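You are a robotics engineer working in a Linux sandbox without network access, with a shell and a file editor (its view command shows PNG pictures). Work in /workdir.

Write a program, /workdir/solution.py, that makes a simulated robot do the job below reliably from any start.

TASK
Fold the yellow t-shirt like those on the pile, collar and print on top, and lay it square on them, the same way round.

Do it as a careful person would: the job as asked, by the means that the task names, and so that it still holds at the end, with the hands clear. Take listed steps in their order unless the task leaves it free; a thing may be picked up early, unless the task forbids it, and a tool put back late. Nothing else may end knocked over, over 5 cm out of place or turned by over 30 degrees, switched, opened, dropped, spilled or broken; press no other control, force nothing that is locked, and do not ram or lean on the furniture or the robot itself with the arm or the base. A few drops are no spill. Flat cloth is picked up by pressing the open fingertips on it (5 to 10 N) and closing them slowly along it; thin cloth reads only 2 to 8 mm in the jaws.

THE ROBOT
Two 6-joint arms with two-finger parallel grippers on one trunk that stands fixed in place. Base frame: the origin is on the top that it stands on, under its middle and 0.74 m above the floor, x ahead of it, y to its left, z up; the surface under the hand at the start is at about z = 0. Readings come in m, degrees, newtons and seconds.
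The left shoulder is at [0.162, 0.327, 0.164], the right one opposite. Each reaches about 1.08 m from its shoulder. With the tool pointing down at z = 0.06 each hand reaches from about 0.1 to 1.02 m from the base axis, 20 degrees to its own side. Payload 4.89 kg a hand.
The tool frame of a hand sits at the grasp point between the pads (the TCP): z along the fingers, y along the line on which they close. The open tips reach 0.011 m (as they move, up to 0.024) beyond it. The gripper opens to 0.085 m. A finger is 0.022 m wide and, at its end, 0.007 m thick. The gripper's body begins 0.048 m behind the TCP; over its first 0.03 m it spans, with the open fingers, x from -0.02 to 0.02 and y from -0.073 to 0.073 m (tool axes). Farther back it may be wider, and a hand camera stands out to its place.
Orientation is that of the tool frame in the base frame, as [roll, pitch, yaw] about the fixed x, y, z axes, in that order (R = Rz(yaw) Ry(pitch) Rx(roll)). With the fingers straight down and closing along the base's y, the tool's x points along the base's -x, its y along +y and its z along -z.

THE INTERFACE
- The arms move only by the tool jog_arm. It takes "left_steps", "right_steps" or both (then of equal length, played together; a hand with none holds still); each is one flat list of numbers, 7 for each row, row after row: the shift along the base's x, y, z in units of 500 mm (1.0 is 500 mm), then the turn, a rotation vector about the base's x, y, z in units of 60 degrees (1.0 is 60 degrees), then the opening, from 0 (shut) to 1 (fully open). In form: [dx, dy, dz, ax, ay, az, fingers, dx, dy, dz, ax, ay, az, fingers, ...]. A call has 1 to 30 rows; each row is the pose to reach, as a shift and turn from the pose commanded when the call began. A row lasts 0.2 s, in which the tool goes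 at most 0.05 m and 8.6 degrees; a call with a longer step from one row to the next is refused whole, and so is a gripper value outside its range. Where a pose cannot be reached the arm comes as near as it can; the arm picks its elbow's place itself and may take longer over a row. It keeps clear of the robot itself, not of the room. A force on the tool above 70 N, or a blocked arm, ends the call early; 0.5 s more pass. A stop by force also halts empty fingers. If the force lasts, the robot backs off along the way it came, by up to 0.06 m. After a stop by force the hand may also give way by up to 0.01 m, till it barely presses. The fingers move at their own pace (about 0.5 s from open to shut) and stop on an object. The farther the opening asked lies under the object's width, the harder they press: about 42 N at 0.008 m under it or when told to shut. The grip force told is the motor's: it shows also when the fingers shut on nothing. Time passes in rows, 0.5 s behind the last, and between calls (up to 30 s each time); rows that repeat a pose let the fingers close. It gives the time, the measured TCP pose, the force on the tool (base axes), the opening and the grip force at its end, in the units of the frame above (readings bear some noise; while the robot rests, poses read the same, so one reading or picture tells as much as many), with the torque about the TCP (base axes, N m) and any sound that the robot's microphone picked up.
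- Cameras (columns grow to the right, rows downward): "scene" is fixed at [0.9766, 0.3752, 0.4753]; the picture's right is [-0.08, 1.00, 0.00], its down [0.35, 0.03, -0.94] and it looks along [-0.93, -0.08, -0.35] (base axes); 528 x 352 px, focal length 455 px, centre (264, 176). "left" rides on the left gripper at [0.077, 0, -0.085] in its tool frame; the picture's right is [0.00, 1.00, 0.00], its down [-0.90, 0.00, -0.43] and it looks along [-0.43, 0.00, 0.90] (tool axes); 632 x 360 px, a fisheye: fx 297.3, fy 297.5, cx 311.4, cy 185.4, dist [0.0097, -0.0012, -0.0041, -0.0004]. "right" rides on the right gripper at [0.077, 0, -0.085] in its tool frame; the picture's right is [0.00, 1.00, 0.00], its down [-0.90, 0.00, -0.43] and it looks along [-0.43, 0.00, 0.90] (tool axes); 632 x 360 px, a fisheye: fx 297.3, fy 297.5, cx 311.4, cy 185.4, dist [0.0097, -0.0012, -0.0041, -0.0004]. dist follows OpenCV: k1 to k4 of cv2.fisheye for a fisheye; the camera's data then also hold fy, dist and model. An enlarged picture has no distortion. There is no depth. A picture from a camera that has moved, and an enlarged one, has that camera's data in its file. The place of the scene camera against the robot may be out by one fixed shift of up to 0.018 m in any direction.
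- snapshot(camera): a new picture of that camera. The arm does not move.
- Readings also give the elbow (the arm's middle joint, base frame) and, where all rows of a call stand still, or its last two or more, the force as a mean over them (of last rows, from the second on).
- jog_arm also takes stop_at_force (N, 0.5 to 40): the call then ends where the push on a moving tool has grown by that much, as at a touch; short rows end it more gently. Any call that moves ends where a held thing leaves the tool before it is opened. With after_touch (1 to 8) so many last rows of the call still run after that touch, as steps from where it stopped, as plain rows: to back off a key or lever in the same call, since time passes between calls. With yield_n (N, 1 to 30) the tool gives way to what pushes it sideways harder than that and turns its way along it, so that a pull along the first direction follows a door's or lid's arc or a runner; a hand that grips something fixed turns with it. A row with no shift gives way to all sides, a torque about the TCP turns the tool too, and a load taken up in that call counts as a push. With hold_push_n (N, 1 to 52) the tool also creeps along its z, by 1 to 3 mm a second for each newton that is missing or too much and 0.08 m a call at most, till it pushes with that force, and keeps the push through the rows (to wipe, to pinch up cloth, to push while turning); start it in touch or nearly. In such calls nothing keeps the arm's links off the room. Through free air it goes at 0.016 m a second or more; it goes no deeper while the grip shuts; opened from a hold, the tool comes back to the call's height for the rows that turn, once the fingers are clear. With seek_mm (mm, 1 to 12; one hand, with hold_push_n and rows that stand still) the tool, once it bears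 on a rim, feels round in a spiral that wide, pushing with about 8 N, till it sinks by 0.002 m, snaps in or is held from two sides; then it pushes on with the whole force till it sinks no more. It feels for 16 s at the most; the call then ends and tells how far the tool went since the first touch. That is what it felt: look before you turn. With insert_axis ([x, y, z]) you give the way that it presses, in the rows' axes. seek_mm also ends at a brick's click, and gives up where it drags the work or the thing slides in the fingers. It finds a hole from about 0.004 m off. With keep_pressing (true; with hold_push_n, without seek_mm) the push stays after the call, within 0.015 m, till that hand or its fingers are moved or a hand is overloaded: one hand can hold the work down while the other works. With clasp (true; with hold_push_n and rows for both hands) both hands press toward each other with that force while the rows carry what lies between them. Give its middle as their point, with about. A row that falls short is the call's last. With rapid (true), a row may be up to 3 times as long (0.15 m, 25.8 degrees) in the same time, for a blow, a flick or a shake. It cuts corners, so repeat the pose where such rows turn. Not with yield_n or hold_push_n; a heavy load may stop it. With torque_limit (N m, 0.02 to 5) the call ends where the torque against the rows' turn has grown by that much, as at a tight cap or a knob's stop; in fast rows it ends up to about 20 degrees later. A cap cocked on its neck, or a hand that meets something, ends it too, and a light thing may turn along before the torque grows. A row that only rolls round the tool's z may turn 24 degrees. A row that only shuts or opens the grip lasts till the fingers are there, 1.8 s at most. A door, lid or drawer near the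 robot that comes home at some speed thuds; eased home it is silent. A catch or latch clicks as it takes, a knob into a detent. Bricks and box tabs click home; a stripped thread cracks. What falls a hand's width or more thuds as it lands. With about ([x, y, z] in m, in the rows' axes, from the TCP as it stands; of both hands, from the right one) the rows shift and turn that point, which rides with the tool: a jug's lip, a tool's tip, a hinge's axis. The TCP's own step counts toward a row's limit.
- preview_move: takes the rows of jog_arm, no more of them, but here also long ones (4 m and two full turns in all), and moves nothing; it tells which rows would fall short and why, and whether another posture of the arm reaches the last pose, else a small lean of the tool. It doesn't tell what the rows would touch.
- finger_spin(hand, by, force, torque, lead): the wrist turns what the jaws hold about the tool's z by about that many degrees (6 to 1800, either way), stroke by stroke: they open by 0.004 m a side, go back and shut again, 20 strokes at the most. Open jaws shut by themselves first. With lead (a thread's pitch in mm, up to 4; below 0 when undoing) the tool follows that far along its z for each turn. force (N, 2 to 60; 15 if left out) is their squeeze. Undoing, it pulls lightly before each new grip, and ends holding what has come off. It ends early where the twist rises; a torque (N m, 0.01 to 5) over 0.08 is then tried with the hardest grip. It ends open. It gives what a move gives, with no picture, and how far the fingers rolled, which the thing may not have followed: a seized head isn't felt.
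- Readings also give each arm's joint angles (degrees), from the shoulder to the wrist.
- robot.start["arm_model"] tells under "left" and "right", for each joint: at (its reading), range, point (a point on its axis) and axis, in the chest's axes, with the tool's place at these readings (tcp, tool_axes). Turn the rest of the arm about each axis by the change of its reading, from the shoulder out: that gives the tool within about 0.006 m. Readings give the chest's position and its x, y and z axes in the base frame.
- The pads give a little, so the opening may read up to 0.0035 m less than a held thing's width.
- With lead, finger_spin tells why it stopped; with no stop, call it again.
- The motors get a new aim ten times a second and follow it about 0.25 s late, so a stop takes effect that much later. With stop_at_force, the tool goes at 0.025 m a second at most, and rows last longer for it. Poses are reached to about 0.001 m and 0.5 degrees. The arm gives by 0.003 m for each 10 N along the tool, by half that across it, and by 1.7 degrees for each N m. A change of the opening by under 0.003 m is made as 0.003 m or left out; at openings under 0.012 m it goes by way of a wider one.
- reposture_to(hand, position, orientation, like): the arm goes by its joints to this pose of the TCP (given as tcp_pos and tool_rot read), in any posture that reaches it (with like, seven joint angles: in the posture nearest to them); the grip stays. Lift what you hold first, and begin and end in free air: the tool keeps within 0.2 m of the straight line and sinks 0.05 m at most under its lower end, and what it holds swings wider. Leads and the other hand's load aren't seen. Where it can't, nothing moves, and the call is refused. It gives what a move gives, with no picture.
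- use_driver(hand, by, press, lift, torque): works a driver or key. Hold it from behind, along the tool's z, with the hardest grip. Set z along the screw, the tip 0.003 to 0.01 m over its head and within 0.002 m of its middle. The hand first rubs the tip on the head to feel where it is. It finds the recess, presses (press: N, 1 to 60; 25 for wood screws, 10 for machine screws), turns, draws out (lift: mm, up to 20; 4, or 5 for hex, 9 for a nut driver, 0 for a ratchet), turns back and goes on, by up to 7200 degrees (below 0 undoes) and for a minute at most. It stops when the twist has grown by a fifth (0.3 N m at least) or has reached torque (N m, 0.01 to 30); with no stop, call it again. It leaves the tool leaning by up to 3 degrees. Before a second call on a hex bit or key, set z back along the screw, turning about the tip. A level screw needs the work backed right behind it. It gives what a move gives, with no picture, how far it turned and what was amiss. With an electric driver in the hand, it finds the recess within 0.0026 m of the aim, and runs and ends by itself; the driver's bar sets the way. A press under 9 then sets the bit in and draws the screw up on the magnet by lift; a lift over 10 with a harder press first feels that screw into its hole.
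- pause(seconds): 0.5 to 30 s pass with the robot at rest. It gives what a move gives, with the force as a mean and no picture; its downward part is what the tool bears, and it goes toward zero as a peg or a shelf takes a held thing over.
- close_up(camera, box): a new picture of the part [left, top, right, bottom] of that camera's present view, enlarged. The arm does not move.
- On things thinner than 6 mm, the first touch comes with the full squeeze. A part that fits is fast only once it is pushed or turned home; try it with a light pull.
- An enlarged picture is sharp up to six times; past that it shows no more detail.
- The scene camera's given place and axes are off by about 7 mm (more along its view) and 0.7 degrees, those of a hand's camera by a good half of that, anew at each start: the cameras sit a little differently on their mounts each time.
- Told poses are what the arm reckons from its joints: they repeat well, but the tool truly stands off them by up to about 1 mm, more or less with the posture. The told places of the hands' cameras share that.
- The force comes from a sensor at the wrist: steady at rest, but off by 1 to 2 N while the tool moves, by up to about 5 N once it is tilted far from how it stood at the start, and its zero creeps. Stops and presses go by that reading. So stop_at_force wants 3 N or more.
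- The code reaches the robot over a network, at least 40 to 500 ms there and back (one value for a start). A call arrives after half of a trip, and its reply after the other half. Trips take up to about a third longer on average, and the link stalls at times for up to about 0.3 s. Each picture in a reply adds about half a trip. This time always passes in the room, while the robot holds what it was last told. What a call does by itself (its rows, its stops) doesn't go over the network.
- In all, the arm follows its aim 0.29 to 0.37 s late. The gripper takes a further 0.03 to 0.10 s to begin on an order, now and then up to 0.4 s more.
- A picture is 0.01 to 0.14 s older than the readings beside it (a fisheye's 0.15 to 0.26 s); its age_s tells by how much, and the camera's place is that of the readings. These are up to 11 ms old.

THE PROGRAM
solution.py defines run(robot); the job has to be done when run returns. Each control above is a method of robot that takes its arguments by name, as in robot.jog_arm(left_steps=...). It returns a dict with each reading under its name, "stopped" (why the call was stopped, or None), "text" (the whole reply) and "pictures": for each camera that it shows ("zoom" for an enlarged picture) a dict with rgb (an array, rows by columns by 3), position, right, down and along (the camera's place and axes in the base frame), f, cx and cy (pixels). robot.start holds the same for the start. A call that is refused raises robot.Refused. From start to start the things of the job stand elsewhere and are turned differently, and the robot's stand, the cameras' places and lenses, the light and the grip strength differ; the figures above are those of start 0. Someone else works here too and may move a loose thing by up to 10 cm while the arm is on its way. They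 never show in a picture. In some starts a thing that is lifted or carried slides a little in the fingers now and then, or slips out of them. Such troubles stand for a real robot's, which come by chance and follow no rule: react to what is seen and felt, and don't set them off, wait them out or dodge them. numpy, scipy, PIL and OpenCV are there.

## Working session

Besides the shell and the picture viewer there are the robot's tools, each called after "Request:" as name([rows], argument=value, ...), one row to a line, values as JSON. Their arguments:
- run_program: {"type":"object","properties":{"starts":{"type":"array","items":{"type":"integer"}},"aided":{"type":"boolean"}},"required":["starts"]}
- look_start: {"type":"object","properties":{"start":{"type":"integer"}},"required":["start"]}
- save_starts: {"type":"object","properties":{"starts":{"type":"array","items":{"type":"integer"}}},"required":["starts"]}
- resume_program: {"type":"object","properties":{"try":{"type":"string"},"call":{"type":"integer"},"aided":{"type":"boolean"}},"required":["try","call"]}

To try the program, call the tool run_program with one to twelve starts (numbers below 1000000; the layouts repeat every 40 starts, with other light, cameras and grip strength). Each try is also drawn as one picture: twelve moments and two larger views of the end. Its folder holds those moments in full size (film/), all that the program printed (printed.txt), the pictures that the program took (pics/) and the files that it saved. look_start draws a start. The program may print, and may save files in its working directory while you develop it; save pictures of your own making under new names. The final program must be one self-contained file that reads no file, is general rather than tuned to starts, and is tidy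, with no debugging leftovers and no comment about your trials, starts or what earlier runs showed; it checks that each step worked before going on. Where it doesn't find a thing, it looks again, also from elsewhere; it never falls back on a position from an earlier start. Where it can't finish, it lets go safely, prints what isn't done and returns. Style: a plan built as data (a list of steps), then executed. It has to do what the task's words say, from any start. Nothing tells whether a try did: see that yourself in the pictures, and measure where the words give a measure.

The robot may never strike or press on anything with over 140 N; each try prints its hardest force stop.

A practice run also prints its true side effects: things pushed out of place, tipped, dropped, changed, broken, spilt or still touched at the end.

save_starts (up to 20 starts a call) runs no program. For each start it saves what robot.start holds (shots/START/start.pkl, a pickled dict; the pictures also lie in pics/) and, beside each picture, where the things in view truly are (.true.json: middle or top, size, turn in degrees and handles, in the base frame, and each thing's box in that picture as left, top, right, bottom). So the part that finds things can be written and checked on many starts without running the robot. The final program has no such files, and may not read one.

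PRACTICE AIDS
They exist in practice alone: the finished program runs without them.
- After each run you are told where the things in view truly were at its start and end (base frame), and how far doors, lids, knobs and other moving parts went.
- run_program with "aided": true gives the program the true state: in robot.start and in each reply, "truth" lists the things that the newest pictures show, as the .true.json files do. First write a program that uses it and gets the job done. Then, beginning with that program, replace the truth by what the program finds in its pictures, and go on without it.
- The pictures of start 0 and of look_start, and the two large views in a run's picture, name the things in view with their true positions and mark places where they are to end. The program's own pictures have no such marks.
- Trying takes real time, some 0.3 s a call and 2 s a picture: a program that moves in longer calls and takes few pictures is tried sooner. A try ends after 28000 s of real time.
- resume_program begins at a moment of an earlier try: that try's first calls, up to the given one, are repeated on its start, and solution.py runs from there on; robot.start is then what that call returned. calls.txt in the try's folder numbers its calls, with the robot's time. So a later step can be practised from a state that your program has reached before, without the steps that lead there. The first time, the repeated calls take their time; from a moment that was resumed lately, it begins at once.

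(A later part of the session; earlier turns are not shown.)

```bash
cd /workdir/dev; cat job.py
```

```text
from site_ import *
from collections import namedtuple

# ---------------------------------------------------------------- the job
WIDE_GRID = Grid((0.3, 0), np.array([0.65, 0.95]), 0.0025)
SURVEY = np.array([[[0.40, 0.27, 0.58, 0, -20, 0, 1], [0.40, -0.27, 0.58, 0, -20, 0, 1]],
                   [[0.36, 0.33, 0.52, 50, -20, 0, 1], [0.36, -0.33, 0.52, -50, -20, 0, 1]],
                   [[0.38, 0.20, 0.46, -50, -20, 0, 1], [0.38, -0.20, 0.46, 50, -20, 0, 1]]], float)
PINCH_MARKS, RELEASE_MARKS = 10, 6
FLAT_FIT = 0.78


def fringe(places, margin):
    """Places on the rim of what the given ones span, and a margin beyond."""
    ways = heading(np.arange(0, 360, 20.0))
    return places[(ways @ places.T).argmax(-1)] + margin * ways


class Grasp:
    """Two places on the cloth's rim by which to lift it, the ways that the rim faces there, how far apart the hands
    may draw them, and the height of what it lies on. The first place is on the shirt's left as seen from behind."""

    def __init__(self, edges, facings, widest, face_up=False, height=0.0):
        order = [1, 0] if face_up else [0, 1]
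        self.edges, self.facings = np.array(edges)[order], np.array(facings, float)[order]
        self.widest, self.height = widest, height


def hem_grasp(hem, face_up):
    if hem.width < 0.29:
        return Grasp(hem.corners, hem.facings, 0.31, face_up)
    edges = hem.corners + np.outer((1, -1), 0.018 * unit(hem.corners[1] - hem.corners[0]))
    return Grasp(edges, [hem.frame.angle + 180] * 2, 0.288, face_up)


def shoulder_grasp(cloth, frame, face_up):
    facings, local = frame.angle + np.array([30, -30]), frame.local(cloth.outline)
    upper = cloth.outline[(local[:, X] > 0.25) & (abs(local[:, Y]) > 0.125)]
    return Grasp(upper[(heading(facings) @ upper.T).argmax(-1)], facings, 0.52, face_up)


def wide_grasps(cloth, random):
    """Pairs of places on the outline, corners and far-apart ones first."""
    outline, facings = cloth.outline, cloth.facings()
    index, pointing = cloth.corners()
    facings[index] = pointing
    picks = np.union1d(index, np.arange(0, len(outline), 20))
    bonus = 0.04 * np.isin(picks, index) + random.uniform(0, 0.01, len(picks))
    apart = norm(outline[picks, None] - outline[picks])
    merit = np.triu(np.minimum(apart, 0.4) + bonus[:, None] + bonus) * (apart > 0.1) * (apart < 0.5)
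    for _ in range(20):
        pair = picks[list(np.unravel_index(merit.argmax(), merit.shape))]
        yield Grasp(outline[pair], facings[pair], 0.52)
        merit -= 0.02 * np.add.outer(*[norm(outline[picks] - outline[k]) < 0.05 for k in pair], dtype=float)


def hanging(mark, turns, span):
    """A held mark with its grips the span apart and given one facing, and the hands' half turns to go with it."""
    held, middle = mark.copy(), mark[:, :2].mean(0)
    held[:, :2] = middle + unit(mark[:, :2] - middle) * span / 2
    held[:, FACING] = mark[0, FACING]
    return held, np.array(turns) + mark[:, FACING] - mark[0, FACING]


class Lie:
    """What is known of how the shirt lies, from the way in which it was last laid out."""

    def __init__(self):
        self.last = self.left_at = None
        self.face_up = self.untwisted = False
        self.leeway = 3.0

    def follow(self, aim, held):
        self.last, self.left_at = aim.name, held[:, :2]
        self.face_up ^= bool(held[0, LEAN] > 0)
        self.untwisted = aim.name in ("untwist", "turn", "fold")
        self.leeway += 2 * (aim.name == "turn")

    def judge(self, cloth):
        """The likely hems, the likeliest first, and the shirt's own frame if it was laid by its hem and came out flat."""
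        prints = find_prints(cloth.image, cloth.grid, cloth.mask)
        self.face_up = bool(prints) or self.face_up and self.last in ("untwist", "turn")
        hems, by_hem = find_hems(cloth, prints), self.last in ("open", "fold")
        for hem in hems:
            if by_hem or self.last == "turn":
                hem.likeness += hem.lies_at(self.left_at) * (0.5 if not by_hem else 0.1 if hem.fit > FLAT_FIT else -0.4)
        hems.sort(key=lambda hem: -hem.likeness)
        return hems, centre_line(cloth, hems[0]) if by_hem and hems and hems[0].fit > FLAT_FIT else None


def require(holds, fault):
    if not np.all(holds):
        raise Setback(fault)


class Job:
    def __init__(self, robot):
        self.robot, self.arms = robot, Arms(robot)
        self.random = np.random.default_rng(0)
        self.mounts = np.zeros((2, 6))
        self.table = Box((0, 0), 0, (2, 2))
        self.pile = self.site = self.cloth = self.expected = self.shirt = self.stacked = None
        self.failed_picks, self.surveys, self.lenience = [], 0, 0.0

    # -------------------------------------------------------- looking
    def go(self, frame, then):
        self.arms.trail = [self.arms.frame.copy()]
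        self.arms.move(route(self.arms.frame, frame, self.table) + list(then), 0.11)
        self.arms.trail = []

    def snapshot(self, hand):
        return Picture(self.robot.snapshot(camera=HANDS[hand])["pictures"][HANDS[hand]], hand)

    def note_pile(self, picture):
        """Takes in where a picture shows the pile; False if it does not show it."""
        pile = find_pile(picture.from_above(self.mounts, WIDE_GRID, PILE_TOP), WIDE_GRID, self.table, self.pile)
        if pile and self.pile and norm(pile.centre - self.pile.centre) < 0.008:
            pile = Box(pile.centre, self.pile.angle + 0.4 * wrap(pile.angle - self.pile.angle), PILE_HALF)
        self.pile = pile or self.pile
        return pile is not None

    def cloth_in(self, picture, grid, height=0.006):
        camera = picture.camera(self.mounts)[0]
        over_pile = camera[:2] + (grid.points - camera[:2]) * (camera[2] - PILE_TOP) / (camera[2] - height)
        hidden = np.minimum(self.pile.outside(grid.points), self.pile.outside(over_pile)) < 0.012
        return find_cloth(picture.from_above(self.mounts, grid, height), grid, self.table, hidden)

    def survey(self):
        """Finds the table, the cameras' true seats, the pile and the shirt; each time from somewhat other places."""
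        pictures, frames = [], SURVEY.copy()
        frames[..., X] += 0.04 * np.sin(2 * self.surveys)
        frames[..., YAW] += 20 * np.sin(self.surveys) * SIDE
        self.surveys += 1
        for frame in frames:
            self.go(frame, [frame] * 3)
            pictures += [self.snapshot(hand) for hand in (0, 1)]
        images = [picture.from_above(self.mounts, WIDE_GRID) for picture in pictures]
        table = find_table(images, WIDE_GRID)
        require(table is not None, "the table's rim was not found")
        if not self.mounts.any():
            self.mounts = find_mounts(pictures, images, WIDE_GRID, table)
        self.table = find_table([p.from_above(self.mounts, WIDE_GRID) for p in pictures], WIDE_GRID) or table
        require(any(self.note_pile(picture) for picture in pictures) or self.pile is not None, "the pile was not found")
        cloths = [cloth for cloth in (self.cloth_in(picture, WIDE_GRID) for picture in pictures) if cloth]
        require(len(cloths) > 0, "the loose shirt was not found")
        self.expected = max(cloths[:2], key=lambda cloth: cloth.area).outline
        dev.log('survey', self.table.centre, self.table.angle, self.pile.centre, self.pile.angle)  # DEV

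    def look_from_above(self, places):
        """Takes a hand's camera over the places and returns its picture."""
        hand, frame = viewpoint(places, self.arms.frame, self.table)
        self.go(frame, [frame] * 3)
        return self.snapshot(hand)

    def enlarge(self, picture, places, height=0.0):
        pixels = picture.pixels(self.mounts, places, height)
        size = picture.data["rgb"].shape[1::-1]
        box = [*np.clip(pixels.min(0), 0, size), *np.clip(pixels.max(0), 0, size)]
        reply = self.robot.close_up(camera=HANDS[picture.hand], box=[int(v) for v in box])
        dev.truth(reply)  # DEV
        return Picture(reply["pictures"]["zoom"], picture.hand)

    def look(self, height=0.006):
        """Finds the loose shirt anew, where it is expected or else wherever it shows, and the pile with it."""
        places = fringe(self.expected, 0.03)
        for _ in range(3):
            picture = self.look_from_above(places)
            self.note_pile(picture)
            cloth = self.cloth_in(picture, WIDE_GRID)
            if cloth is None:
                self.survey()
                places = fringe(self.expected, 0.03)
                continue
            places = fringe(cloth.outline, 0.015)
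            if hidden_share(self.arms.frame, picture.hand, places) == 0:
                break
            places = fringe(cloth.outline, 0.05)
        low, high = places.min(0), places.max(0)
        grid = Grid((low + high) / 2, (high - low) / 2 + 0.06, 0.001)
        self.cloth = self.cloth_in(self.enlarge(picture, fringe(places, 0.04)), grid, height)
        require(self.cloth is not None, "the loose shirt was not found")
        self.expected = self.cloth.outline
        dev.cloth(self)  # DEV
        return self.cloth

    def look_at_pile(self):
        """An enlarged picture of the pile from above."""
        places = fringe(self.pile.place(PILE_HALF * [(1, 1), (1, -1), (-1, 1), (-1, -1)]), 0.07)
        return self.enlarge(self.look_from_above(places), places, PILE_TOP)

    # -------------------------------------------------------- handling
    def holding(self):
        return all(0.0006 < self.arms.read(h, "gripper_width") < 0.03 for h in (0, 1))

    def pinch(self, way):
        """Does the first marks of a stroke, which pinch the cloth, and shuts anew any grip that is slack."""
        self.cloth = None
        self.failed_picks.append((way.marks[3, :, :2], way.hands, way.turns))
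        try:
            self.go(way.frames[0], way.frames[[1, 1]])
            self.arms.resync()
            self.arms.trail = list(way.frames[:2])
            self.arms.move(way.frames[2:PINCH_MARKS])
        except Blocked as blocked:
            raise Missed(blocked) from blocked
        slack = [h for h in (0, 1) if self.arms.read(h, "grip_force") < 12]
        if slack:
            shut, eased = self.arms.frame.copy(), self.arms.frame.copy()
            eased[slack, GRIP] = 0.005 / JAW_SPAN
            self.arms.move([eased, shut, shut])
        self.arms.trail = list(way.frames[[0, 1, 2, 2, 3, PINCH_MARKS - 1]])
        if not self.holding():
            raise Missed("a pinch took no cloth")
        self.failed_picks.pop()

    def has_failed(self, stroke, hands, turns):
        """Whether a stroke's pinch has failed before with these hands and half turns, or three times with any."""
        same = [pick[1:] for pick in self.failed_picks if norm(pick[0] - stroke[3, :, :2]).max() < 0.02]
        return len(same) >= 3 or (hands, turns) in same

    def carry(self, frames, step=0.048):
        self.arms.move(frames, step, leeway=0.025)
        if not self.holding():
            raise Blocked("a grip lost the cloth")

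    def finish(self, frames, step=0.048):
        """Does the rest of a stroke, which ends by letting go."""
        self.carry(frames[:-RELEASE_MARKS], step)
        retreat = frames[-RELEASE_MARKS - 4:-RELEASE_MARKS].copy()
        retreat[..., GRIP] = frames[-1, :, GRIP]
        self.arms.trail = list(retreat)
        self.arms.move(frames[-RELEASE_MARKS:], leeway=0.025)
        self.arms.trail = []

    def take_back(self):
        """Goes back along a motion that was not finished, and so lets go where it began."""
        if self.arms.trail:
            self.arms.play(rows_through([self.arms.frame, *self.arms.trail[::-1]], 0.048))
        if self.arms.frame[:, GRIP].min() < 0.1:
            opened = self.arms.frame.copy()
            opened[:, GRIP] = 0.3
            self.arms.play([opened] * 3)
        self.arms.trail = []

    def stretch(self, widest):
        """Draws the hands apart till the cloth between them is taut; returns by how much they are then to part."""
        start, goal = self.arms.frame.copy(), self.arms.frame.copy()
        goal[:, Y] += SIDE / 2 * max(widest, 0.002)
        taut = not self.arms.play(rows_through([start, goal], 0.005), stop_at_force=3.5)
        if not self.holding():
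            raise Blocked("a grip lost the cloth")
        return SIDE @ (self.arms.frame - start)[:, Y] - 0.012 * taut

    # -------------------------------------------------------- spreading the shirt out
    def way_to_lift(self, grasp, aim_for, worst):
        """How to pinch the places of a grasp and hold them up, so that a lay costing less than worst can follow."""
        if self.table.outside(grasp.edges).max() > 0.005 or self.pile.outside(grasp.edges).min() < 0.022 - 9 * grasp.height:
            return None
        span = min(norm(grasp.edges[0] - grasp.edges[1]) + 0.05, grasp.widest)
        marks, aim = pinch_marks(grasp.edges, grasp.facings, 0.028, grasp.height), aim_for(span)
        options, found = [], []
        for hands in EITHER_ORDER:
            stroke = np.array(marks + lift_marks(marks[-1], hands, self.site.middle))
            for _, turns in choices(stroke, [hands]):
                rough = rough_cost(stroke[[0, 2, -5, -4, -3, -2, -1]], hands, turns, self.table)
                if rough < 7 and not self.has_failed(stroke, hands, turns):
                    held, held_turns = hanging(stroke[-1], turns, span)
                    cost = min(option[2] for option in self.site.lay_options(held, hands, held_turns, aim))
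                    options += [(rough + cost, stroke, hands, turns)] if cost < worst else []
        for rough, stroke, hands, turns in sorted(options, key=lambda option: option[0]):
            if any(cost < rough + 1 for cost, _ in found):
                break
            way = Way(stroke, hands, turns, self.table)
            held, held_turns = hanging(stroke[-1], turns, span)
            lay = way.clear and self.site.lay(held, hands, held_turns, aim)
            if lay:
                found.append((lay[2] + way.cost, way))
        return min(found, key=lambda option: option[0])[1] if found else None

    def spread(self, grasp, way, aim_for):
        """Lifts the cloth by a grasp, pulls it taut and lays it out; returns the aim, the place and the last mark held."""
        self.pinch(way)
        self.carry(way.frames[PINCH_MARKS:])
        span = norm(way.marks[-1, 0, :2] - way.marks[-1, 1, :2])
        span += self.stretch(grasp.widest - span)
        (held, turns), aim = hanging(way.marks[-1], way.turns, span), aim_for(span)
        found = self.site.lay(held, way.hands, turns, aim)
        if found is None:
            raise Blocked("there is no room to lay the shirt out")
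        lay, place, cost = found
        dev.log('lay', aim.name, way.hands, 'span', span, place.centre, wrap(place.angle), 'flip', lay.marks[-1, 0, LEAN] > 0, 'cost', cost, 'pick', way.cost, 'way', lay.cost)  # DEV
        self.site.shunned.append(place)
        self.carry([*lay.frames[:4], lay.frames[3]])
        self.expected = place.place(np.concatenate([aim.profile, aim.profile * (1, -1)]))
        self.finish(lay.frames[4:])
        self.site.shunned.pop()
        return aim, place, lay.marks[-RELEASE_MARKS - 1]

    def take_off_pile(self):
        """Takes the shirt off the pile by its folded edge, unless it shows on the table."""
        stacked, self.stacked = self.stacked, None
        if self.cloth_in(self.look_from_above(fringe(np.vstack([self.expected, stacked.centre]), 0.1)), WIDE_GRID):
            return
        for side in (0.06, 0.05, 0.07):
            edges = stacked.place([(-PILE_HALF[0], side), (-PILE_HALF[0], -side)])
            grasp = Grasp(edges, [stacked.angle + 180] * 2, 0.2, height=PILE_HEIGHT + 0.004)
            way = self.way_to_lift(grasp, aim_to_unravel, np.inf)
            if way:
                self.spread(grasp, way, aim_to_unravel)
                return
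        raise Setback("the hands cannot get at the shirt on the pile")

    def moves(self, hems, shirt, lie):
        """What may be done next to the cloth, the best first: a grasp, the aim for a span, the worst cost allowed."""
        if shirt and not lie.untwisted:
            yield shoulder_grasp(self.cloth, shirt, lie.face_up), lambda span: aim_to_untwist(span, lie.face_up), np.inf
        for hem in hems[:2]:
            grasp = hem_grasp(hem, lie.face_up)
            if hem.likeness > 0.55 and (lie.untwisted or shirt):
                yield grasp, lambda span: aim_to_fold(lie.face_up), self.site.least_cost + lie.leeway
                yield grasp, lambda span: aim_to_turn(lie.face_up), np.inf
            elif hem.likeness > 0.55:
                yield grasp, lambda span: aim_to_open(), np.inf
        for grasp in wide_grasps(self.cloth, self.random):
            yield grasp, aim_to_unravel, np.inf

    def next_move(self, hems, shirt, lie):
        for grasp, aim_for, worst in self.moves(hems, shirt, lie):
            way = self.way_to_lift(grasp, aim_for, worst)
            if way:
                return grasp, way, aim_for
        self.failed_picks = []
        raise Setback("the hands cannot get at the shirt")

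    def flatten(self):
        """Lifts and lays the shirt till it lies flat on its face, untwisted, where it can be folded."""
        if self.stacked:
            self.take_off_pile()
        lie = Lie()
        for attempt in range(14):
            cloth = self.look()
            if self.site is None or norm(self.pile.centre - self.site.pile.centre) > 0.015:
                self.site = Site(self.table, self.pile)
                dev.log('site', self.site.best.centre, self.site.best.angle, self.site.least_cost)  # DEV
            hems, shirt = lie.judge(cloth)
            dev.log('hems', [(round(h.fit, 2), round(h.likeness, 2), round(h.width, 3)) for h in hems[:2]], lie.face_up)  # DEV
            if lie.last == "fold":
                lie.untwisted = shirt and hems[0].fit > 0.9 - 0.008 * max(attempt - 7, 0) and hems[0].width > 0.29
                if lie.untwisted and not lie.face_up and len(self.site.folding_ways(shirt.centre, shirt.angle)) == 4:
                    self.shirt = shirt
                    return
            grasp, way, aim_for = self.next_move(hems, shirt, lie)
            dev.show(cloth, grasp.edges)  # DEV
            try:
                aim, place, held = self.spread(grasp, way, aim_for)
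            except Blocked as blocked:
                dev.log('BLOCKED', blocked)  # DEV
                self.take_back()
                lie = lie if isinstance(blocked, Missed) else Lie()
                continue
            if aim.name == lie.last and aim.name in ("turn", "fold"):
                self.site.shunned.append(place)
            lie.follow(aim, held)
        raise Setback("the shirt does not lie flat")

    # -------------------------------------------------------- folding
    def do(self, strokes):
        """Does the first of these strokes that the hands can do, from its pinch to its release."""
        for stroke in strokes:
            way = self.site.way(stroke, allowed=lambda hands, turns: not self.has_failed(stroke, hands, turns))
            if way:
                dev.log('fold', way.cost, way.room, way.hands)  # DEV
                dev.show(self.cloth, stroke[3, :, :2])  # DEV
                self.pinch(way)
                return self.finish(way.frames[PINCH_MARKS:], 0.03)
        raise Setback("the hands cannot get to where they are needed")

    def fold(self, folds):
        self.do(placed(marks, self.shirt.centre[None], np.array([self.shirt.angle]))[0] for marks in folds)

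    def reach(self, axis, levels):
        """The lowest and the highest coordinate of the shirt along one of its own axes, at levels of the other."""
        ends = np.array((self.cloth or self.look()).reach(self.shirt, axis, levels))
        require(np.isfinite(ends), "the shirt is not where it was")
        return ends

    def near_edges(self, levels):
        """Pairs of places on the near end of the folded shirt, about its middle at these levels: the best one first."""
        middle = self.reach(Y, levels).mean()
        return [np.stack([self.reach(X, sides)[0], sides], -1) for sides in middle + GRIPS + np.c_[[0, 0.008, -0.008]]]

    def within(self, values, wanted, tolerance):
        return abs(np.asarray(values) - wanted) < tolerance + self.lenience

    def fold_side(self, side):
        """Turns one side of the shirt in, by the hem's corner and the sleeve."""
        levels = np.append(self.reach(X, side * 0.125)[0] + (0.028, 0.04, 0.055), np.arange(0.29, 0.34, 0.005))
        edges = np.stack([levels, self.reach(Y, levels)[int(side > 0)]], -1)
        sleeve = 3 + abs(edges[3:, Y]).argmax()
        self.fold(side_fold_marks(edges[[corner, sleeve]]) for corner in range(3))
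        levels = np.arange(0.03, 0.37, 0.02)
        edge = side * self.reach(Y, levels)[int(side > 0)]
        dev.log('side', edge)  # DEV
        require(self.within(edge, np.interp(levels, *FOLD_LINE.T) + 0.005, 0.016), "the fold is not where it belongs")

    def fold_in_half(self):
        """Turns the hem up to the collar."""
        hems = self.near_edges((0.04, 0.06))
        collar = self.shirt.local(self.cloth.outline)[:, X].max()
        self.fold(half_fold_marks(edges, collar) for edges in hems)
        local = self.shirt.local(self.look(0.015).outline)
        low, high = local.min(0), local.max(0)
        sides, ends = self.reach(Y, np.linspace(low[X] + 0.025, high[X] - 0.06, 8)), self.reach(X, GRIPS)[0]
        dev.log('half', low, high, sides, ends)  # DEV
        require(self.within(high - low, (PACKET_LENGTH, PACKET_WIDTH + 0.004), 0.022), "the packet has not the pile's size")
        require(self.within(sides.T, (low[Y], high[Y]), 0.018) & self.within(ends, low[X], 0.018), "the packet is not square")

    def stack(self):
        """Takes the packet by its folded edge and lays it on the pile, turning it over."""
        folded = self.near_edges((0.24, 0.27, 0.3))
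        picture = self.look_at_pile()
        if not self.note_pile(picture):
            self.survey()
        dev.pile(self, picture, PILE_TOP)  # DEV
        self.stacked = self.pile
        self.do(carry_strokes(edges, self.shirt.centre[None], np.array([self.shirt.angle]), self.pile)[0] for edges in folded)

    def inspect(self):
        """Checks that the print is on top, the right way round and in the middle, and that nothing sticks out."""
        picture, grid = self.look_at_pile(), Grid(self.pile.centre, 0.25, 0.001)
        dev.pile(self, picture, 0.06)  # DEV
        stack = find_cloth(picture.from_above(self.mounts, grid, 0.055), grid, self.table, self.pile.outside(grid.points) > 0.12)
        require(stack is not None, "the pile was not found")
        prints = find_prints(balanced(picture.from_above(self.mounts, grid, 0.078), self.table.outside(grid.points) < 0),
                             grid, stack.mask)
        require(len(prints) > 0, "the print is not on top")
        self.stacked = top = prints[0]
        past_pile = abs(self.pile.local(stack.outline)).max(0) - (PACKET_LENGTH / 2, PACKET_WIDTH / 2)
        sides = abs(np.array(stack.reach(self.pile, Y, np.arange(-0.09, 0.085, 0.005))))
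        dev.log('inspect', past_pile, sides.max(-1) - np.median(sides, -1), self.pile.local(top.centre), wrap(top.angle - self.pile.angle))  # DEV
        require(abs(wrap(top.angle - self.pile.angle)) < 10, "the shirt lies askew on the pile")
        require(self.within(self.pile.local(top.centre)[Y], 0, 0.025), "the print is off the middle of the pile")
        require(self.within(past_pile.clip(0), 0, 0.019), "the shirt lies past the pile's edge")
        require(self.within(sides.max(-1), np.median(sides, -1), 0.014), "a corner of the shirt sticks out")


# ---------------------------------------------------------------- the plan
Step = namedtuple("Step", "name action arguments back_to")
PLAN = [
    Step("find the pile and the shirt", Job.survey, (), 0),
    Step("spread the shirt out on its face", Job.flatten, (), 1),
    Step("fold its left side in", Job.fold_side, (1,), 1),
    Step("fold its right side in", Job.fold_side, (-1,), 1),
    Step("fold its hem up to its collar", Job.fold_in_half, (), 1),
    Step("lay it on the pile", Job.stack, (), 1),
    Step("check that it lies square", Job.inspect, (), 1),
]
MOST_SETBACKS = 6


def run(robot):
    job, index, setbacks = Job(robot), 0, 0
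    while index < len(PLAN):
        step = PLAN[index]
        try:
            step.action(job, *step.arguments)
            index += 1
        except Setback as setback:
            print(f"Could not {step.name}: {setback}.")
            job.take_back()
            setbacks += 1
            if setbacks > MOST_SETBACKS:
                print("Not done: " + "; ".join(left.name for left in PLAN[index:]) + ".")
                return
            if not isinstance(setback, Missed):
                index = step.back_to
                job.lenience += 0.002
    print("The shirt is folded and lies on the pile.")
```

```bash
cd /workdir/dev; cat site_.py
```

```text
from shirt import *

# ---------------------------------------------------------------- room on the table
SITE_GRID = Grid((0.3, 0), np.array([0.9, 1.2]), 0.01)
# The side folds run closer together at the hem, so that the flaps are wide enough there to stay shut.
FOLD_LINE = np.array([(0.028, 0.077), (0.3, 0.087)])
PILE_HEIGHT = 0.042
HANG_HEIGHT = 0.53
DRAG = 0.09
# The facing of the grips on a cloth that is laid out along x: it keeps its face up, or is turned over.
KEEP, FLIP = 180, 0
PACKET_LENGTH, PACKET_WIDTH = 0.229, 0.189
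GRIPS = np.array([-0.07, 0.07])


def lift_marks(held, hands, middle):
    """Marks that raise two grips till they are side by side over the middle, the left hand on the left."""
    span, start = held[0, :2] - held[1, :2], held[:, :2].mean(0)
    turn = wrap(90 * SIDE[hands[0]] - bearing(span))
    square = bearing(span) + 90 * np.sign(dot(heading(held[:, FACING]).sum(0), across(span)) + 1e-9)
    marks = [mark(held[:, :2], 0.08, held[:, FACING])]
    for share in (0.15, 0.4, 0.7, 1):
        spans = np.outer((0.5, -0.5), norm(span) * heading(bearing(span) + turn * share))
        facings = held[:, FACING] + (wrap(square - held[:, FACING]) + turn) * share
        marks.append(mark(start + (middle - start) * share + spans, HANG_HEIGHT * share ** 0.5, facings))
    return marks


def swing_marks(start, end):
    """Marks that carry two grips from one mark to another, turning them about their middle."""
    turn, marks = end[..., 0, FACING] - start[..., 0, FACING], []
    spans = start[..., :2] - start[..., :2].mean(-2, keepdims=True)
    for share in (0.25, 0.5, 0.75):
        m, ahead = start + (end - start) * share, heading(turn * share)[..., None, :]
        m[..., :2] = m[..., :2].mean(-2, keepdims=True) + spans[..., :1] * ahead + spans[..., 1:] * across(ahead)
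        marks.append(m)
    return np.stack(marks, -3)


def lay_marks(sides, length, run, facing):
    """Marks that lay a hanging cloth out along x while the grips travel the run, ending beside the origin."""
    lean, laid = -25 if facing == KEEP else 35, min(run, length)

    def at(along, height, lean=0.0, free=48):
        return mark([(along, side) for side in sides], height, facing, lean, 0, free)
    marks = [at(run, max(length + 0.1, 0.48)), at(0.86 * run, length - 0.01), at(0.5 * laid, 0.48 * laid, lean / 3),
             at(0.25 * laid, 0.2 * laid, 2 * lean / 3), at(0.05, 0.02, lean, 36), at(0.015, 0.008, lean, 36)]
    return marks + release_marks(marks[-1], np.array([180.0, 180.0]))


def fold_marks(edges, facing, depth, reaches, land, lean):
    """Marks that pinch an edge at two places, turn it over and let it go."""
    facings = np.full(2, facing)
    marks = pinch_marks(edges, facings, depth)
    marks += turn_over_marks(marks[-1], reaches, land, lean)
    return marks + release_marks(marks[-1], facings + 180)


# The folds are given in the shirt's own frame: its hem at the origin, its collar along x.
def side_fold_marks(edges):
    return fold_marks(edges, 90 * np.sign(edges[0, Y]), 0.024, abs(edges[:, Y]) - FOLD_LINE[:, Y] - 0.028, 0.012, 0)


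def half_fold_marks(edges, collar):
    return fold_marks(edges, 180, 0.034, collar - PACKET_LENGTH - edges[:, X] - 0.034, 0.02, 30)


def packet_marks(edges, length=0.19):
    """Marks that pinch a packet's folded edge and raise it till it hangs."""
    marks = pinch_marks(edges, np.full(2, 180))
    held = marks[-1][:, :2]
    marks += [mark(held + (length * (1 - np.cos(t)), 0), length * np.sin(t), 180) for t in np.radians([20, 45, 70])]
    return marks + [mark(held + (length - 0.02, 0), PILE_HEIGHT + length + 0.05, 180)]


def stack_marks(length=0.2):
    """Marks that lay a packet hanging from its folded edge on a pile whose middle is the origin, collar along x."""
    def at(along, height, lean=0.0):
        places = [(0.105 - 0.193 * along, -side) for side in GRIPS]
        return mark(places, PILE_HEIGHT + height, 0, min(lean, 40), free=48 if height > 0.04 else 36)
    marks = [at(0, length + 0.06), at(0, length + 0.01)]
    for along, up in abs(heading(np.arange(75, -1, -15))) ** 1.67:
        marks.append(at(along, 0.012 + (length - 0.012) * up, np.degrees(np.arctan2(along, up))))
    return marks + release_marks(marks[-1], np.array([180.0, 180.0]))


def carry_strokes(edges, origins, angles, pile):
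    """Strokes that take a packet from shirts' frames to the pile."""
    raised = placed(packet_marks(edges), origins, angles)
    laid = placed(stack_marks(), pile.centre + 0 * origins, angles + 180 + wrap(pile.angle - angles - 180))
    return np.concatenate([raised, swing_marks(raised[:, -1], laid[:, 0]), laid], 1)


def folding_strokes(origins, angles, pile):
    """The strokes that fold and stack a shirt of the usual shape, for each of the places where it might lie."""
    folds = [side_fold_marks(np.array([(0.028, 0.159), (0.3, 0.21)]) * (1, side)) for side in (1, -1)]
    folds.append(half_fold_marks(np.stack([np.full(2, -0.012), GRIPS], -1), SHIRT_LENGTH))
    edges = np.stack([np.full(2, SHIRT_LENGTH - PACKET_LENGTH), GRIPS], -1)
    return [placed(marks, origins, angles) for marks in folds] + [carry_strokes(edges, origins, angles, pile)]


def crossing_cost(marks, hands):
    """Grows as the left hand's grip lies to the right of the right hand's."""
    return 60 * (marks[..., Y] @ SIDE[list(hands)]).clip(None, 0) ** 2


class Aim:
    """How a hanging cloth is to be laid out.

    profile: pairs of (distance from the grips, half width) of the patch that it will cover; run: how far the hands
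    travel; facings: the cost of each allowed facing; next_at: the distances from the grips at which it may be taken
    up next; detour: the cost of not being able to take it there with the hands that the folding calls for."""

    def __init__(self, name, length, run, profile, facings, next_at=(), detour=0.0):
        self.name, self.length, self.run, self.profile = name, length, run, np.array(profile)
        self.facings, self.next_at, self.detour = facings, next_at, detour


def aim_to_fold(face_up):
    return Aim("fold", 0.41, 0.41 + DRAG, PROFILE, {FLIP if face_up else KEEP: 0})


def aim_to_open():
    return Aim("open", 0.41, 0.41 + DRAG, PROFILE, {KEEP: 0, FLIP: 0.8}, [0.39], 1.0)


def aim_to_turn(face_up):
    profile = [(0, 0.16), (0.08, 0.16), (0.16, 0.18), (0.24, 0.19), (0.3, 0.16)]
    return Aim("turn", 0.41, 0.24, profile, {KEEP: 0.8 * face_up, FLIP: 0.8 * (not face_up)}, [0.0], 99)


def aim_to_untwist(span, face_up):
    length = 0.31 if span > 0.4 else 0.37
    profile = np.stack([np.linspace(0, length, 6), np.linspace(span / 2 + 0.03, 0.17, 6)], -1)
    return Aim("untwist", length, length + DRAG, profile, {KEEP: 0.8 * face_up, FLIP: 0.8 * (not face_up)}, [length], 2.5)


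def aim_to_unravel(span):
    length = 0.33 if span > 0.4 else 0.43
    widths = np.linspace(span / 2 + 0.03, 0.17, 6) + [0, 0.02, 0.04, 0.04, 0.04, 0]
    profile = np.stack([np.linspace(0, length, 6), widths], -1)
    return Aim("unravel", length, length + DRAG, profile, {KEEP: 0, FLIP: 0.3}, [0.0, length])


class Site:
    """The room on the table: what it costs to have cloth lie over the rim, or near the pile or the robot."""

    def __init__(self, table, pile):
        self.table, self.pile, p = table, pile, SITE_GRID.points
        self.rim = np.minimum(table.outside(p) + 0.035, 0.2).clip(0) ** 2 * 700
        gaps = [pile.outside(p) - 0.02, norm(p) - 0.07] + [norm(p - base[:2]) - 0.11 for base in BASES]
        self.things = sum((0.04 - gap).clip(0) ** 2 * 700 + (-gap).clip(0) ** 2 * 8000 for gap in gaps[1:])
        self.things += np.interp(gaps[0], (-0.2, -0.02, 0, 0.02, 0.04), (7, 2.3, 1.1, 0.3, 0))
        self.awkward = ((0.015 - gaps[0]).clip(0) ** 2 + (0.03 - gaps[1]).clip(0) ** 2) * 1500
        room = np.min(gaps + [-table.outside(p), 0.3 - abs(p[..., X] - 0.33), 0.4 - abs(p[..., Y])], 0)
        self.middle = p.reshape(-1, 2)[room.argmax()]
        self.known, self.shunned = {}, []
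        self.known["fold", 0.16], self.hands = self.folding_places()
        self.least_cost = self.known["fold", 0.16][2].min()

    def costs(self, layer, origins, angle, profile):
        lengths, halves = np.transpose(profile)
        patch = np.array([(along, share * np.interp(along, lengths, halves)) for share in np.linspace(-1, 1, 9)
                          for along in np.union1d(lengths, np.arange(lengths[0], lengths[-1], 0.045))])
        places = origins[:, None] + patch @ [heading(angle), heading(angle + 90)]
        column, row = np.moveaxis(np.rint((places - SITE_GRID.origin) / SITE_GRID.step).astype(int), -1, 0)
        values = layer[row.clip(0, layer.shape[0] - 1), column.clip(0, layer.shape[1] - 1)]
        return values.max(-1) + 3 * values.mean(-1)

    def placings(self, aim):
        """Roomy origins for each bearing of an aim's patch: the origins, the bearings and their costs."""
        key = aim.name, round(aim.profile[0, 1], 2)
            spots = np.stack(np.meshgrid(np.arange(0.005, 0.7, 0.015), np.arange(-0.55, 0.55, 0.015)), -1).reshape(-1, 2)
            spots, found = spots[self.table.outside(spots) < 0], []
            for angle in np.arange(-180, 180, 7.5):
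                cost = self.costs(self.rim + self.things, spots, angle, aim.profile)
                cost += self.costs(self.rim + self.awkward, spots, angle, aim.profile[:1])
                cost += 0.5 * self.costs(self.things, spots, angle, [(aim.run - 0.08, 0.17), (aim.run - 0.02, 0.13)])
                cost += 6 * norm(spots + aim.profile[-1, 0] / 2 * heading(angle) - (0.35, 0)) ** 2
                for _ in range(10):
                    k = cost.argmin()
                    found.append((*spots[k], angle, cost[k]))
                    cost[norm(spots - spots[k]) < 0.025] = np.inf
            found = np.array(found)
            self.known[key] = found[:, :2], found[:, 2], found[:, 3]

    def fouls_pile(self, strokes):
        """How far the fingers would run into the pile in each of these strokes."""
        fingers = heading(strokes[..., FACING]) * strokes[..., GAP, None] / 2
        depth = 0.016 - np.minimum(*(self.pile.outside(strokes[..., :2] + side * fingers) for side in SIDE))
        return (depth.clip(0) * (strokes[..., Z] < PILE_HEIGHT - 0.004)).max((-1, -2))

    def way(self, stroke, **limits):
        return None if self.fouls_pile(stroke) else best_way(stroke, self.table, **limits)

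    def folding_ways(self, origin, angle):
        """The ways to fold and stack a shirt that lies at this place, as far as there are any."""
        strokes = folding_strokes(origin[None], np.array([angle]), self.pile)
        return list(takewhile(bool, (self.way(stroke[0]) for stroke in strokes)))

    def folding_places(self):
        """A few places where the shirt can be laid, folded and taken to the pile, and the hands to lay it with."""
        aim, found = aim_to_fold(False), []
        origins, angles, costs = self.placings(aim)
        costs = costs + (wrap(self.pile.angle - angles - 180) / 90) ** 2
        picks = np.argsort(costs)[:200]
        origins, angles, costs = origins[picks], angles[picks], costs[picks]
        lays = placed(lay_marks((0.144, -0.144), aim.length, aim.run, KEEP), origins, angles)
        rank = costs + least_rough_cost(lays[:, [0, 5]], self.table)
        for stroke in folding_strokes(origins, angles, self.pile):
            rank += least_rough_cost(stroke[:, [3, 14, 17]], self.table) + 1e3 * self.fouls_pile(stroke)
        for _ in range(14):
            k = rank.argmin()
            lay = self.way(lays[k])
            ways = self.folding_ways(origins[k], angles[k]) if lay else []
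            if len(ways) == 4:
                found.append((costs[k] + sum(way.cost for way in ways), lay, k))
            apart = norm(origins - origins[k]) + abs(wrap(angles - angles[k])) / 300
            rank += (1 if len(ways) == 4 else 3) * np.exp(-apart / 0.05) + 1e3 * (apart == 0)
            if len(found) == 4:
                break
        if not found:
            raise Setback("there is no room on the table to fold the shirt")
        costs, lays, picks = zip(*sorted(found, key=lambda place: place[0] + place[1].cost))
        self.best = Box(origins[picks[0]], angles[picks[0]])  # DEV
        return (origins[list(picks)], angles[list(picks)], np.array(costs)), lays[0].hands

    def lay_options(self, held, hands, turns, aim):
        """Strokes that lay out what hangs from the held mark, with their places and their rough costs."""
        options = []
        for facing, extra in aim.facings.items():
            straight = held[0, FACING] - facing
            origins, angles, costs = self.placings(aim)
            angles = straight + wrap(angles - straight)
            costs = costs + extra + abs(angles - straight) / 300 + (abs(angles - straight) > 125) * 1e3
            for place in self.shunned:
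                costs += 3 * np.exp(-norm(origins - place.centre) / 0.1 - abs(wrap(angles - place.angle)) / 25)
            picks = np.argsort(costs)[:120]
            origins, angles, costs = origins[picks], angles[picks], costs[picks]
            sides = dot(held[:, :2] - held[:, :2].mean(0), across(heading(straight)))
            strokes = placed(lay_marks(sides, aim.length, aim.run, facing), origins, angles)
            strokes = np.concatenate([swing_marks(held, strokes[:, 0]), strokes], 1)
            costs += rough_cost(strokes[:, [1, 3, 8, 14]], hands, turns, self.table) + 1e3 * self.fouls_pile(strokes)
            for along in aim.next_at:
                taken = placed([mark([(along, 0.145 * np.sign(side)) for side in sides], 0, 0)], origins, angles)
                wanted, other = (least_rough_cost(taken, self.table, [order]) + crossing_cost(taken[:, 0], order)
                                 for order in (self.hands, self.hands[::-1]))
                costs += np.minimum(wanted, other + aim.detour) / len(aim.next_at)
            options += zip(strokes, [Box(*place) for place in zip(origins, angles)], costs)
        return options

    def lay(self, held, hands, turns, aim):
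        """The best clear way to lay out what hangs from the held mark, its place and its cost; None if none is clear."""
        strokes, places, rough = zip(*self.lay_options(held, hands, turns, aim))
        ends, rank, found = np.array(strokes)[:, [3, -1], :, :2], np.array(rough), []
        for tried in range(1, 13):
            k = rank.argmin()
            way = Way(strokes[k], hands, turns, self.table)
            if way.clear:
                found.append((way, places[k], rough[k] + way.cost / 2))
            if any(way.cost < 0.5 + 0.5 * tried for way, _, _ in found):
                break
            rank += 3 * np.exp(-norm(ends - ends[k]).max((1, 2)) / 0.04)
        return min(found, key=lambda lay: lay[2], default=None)
```

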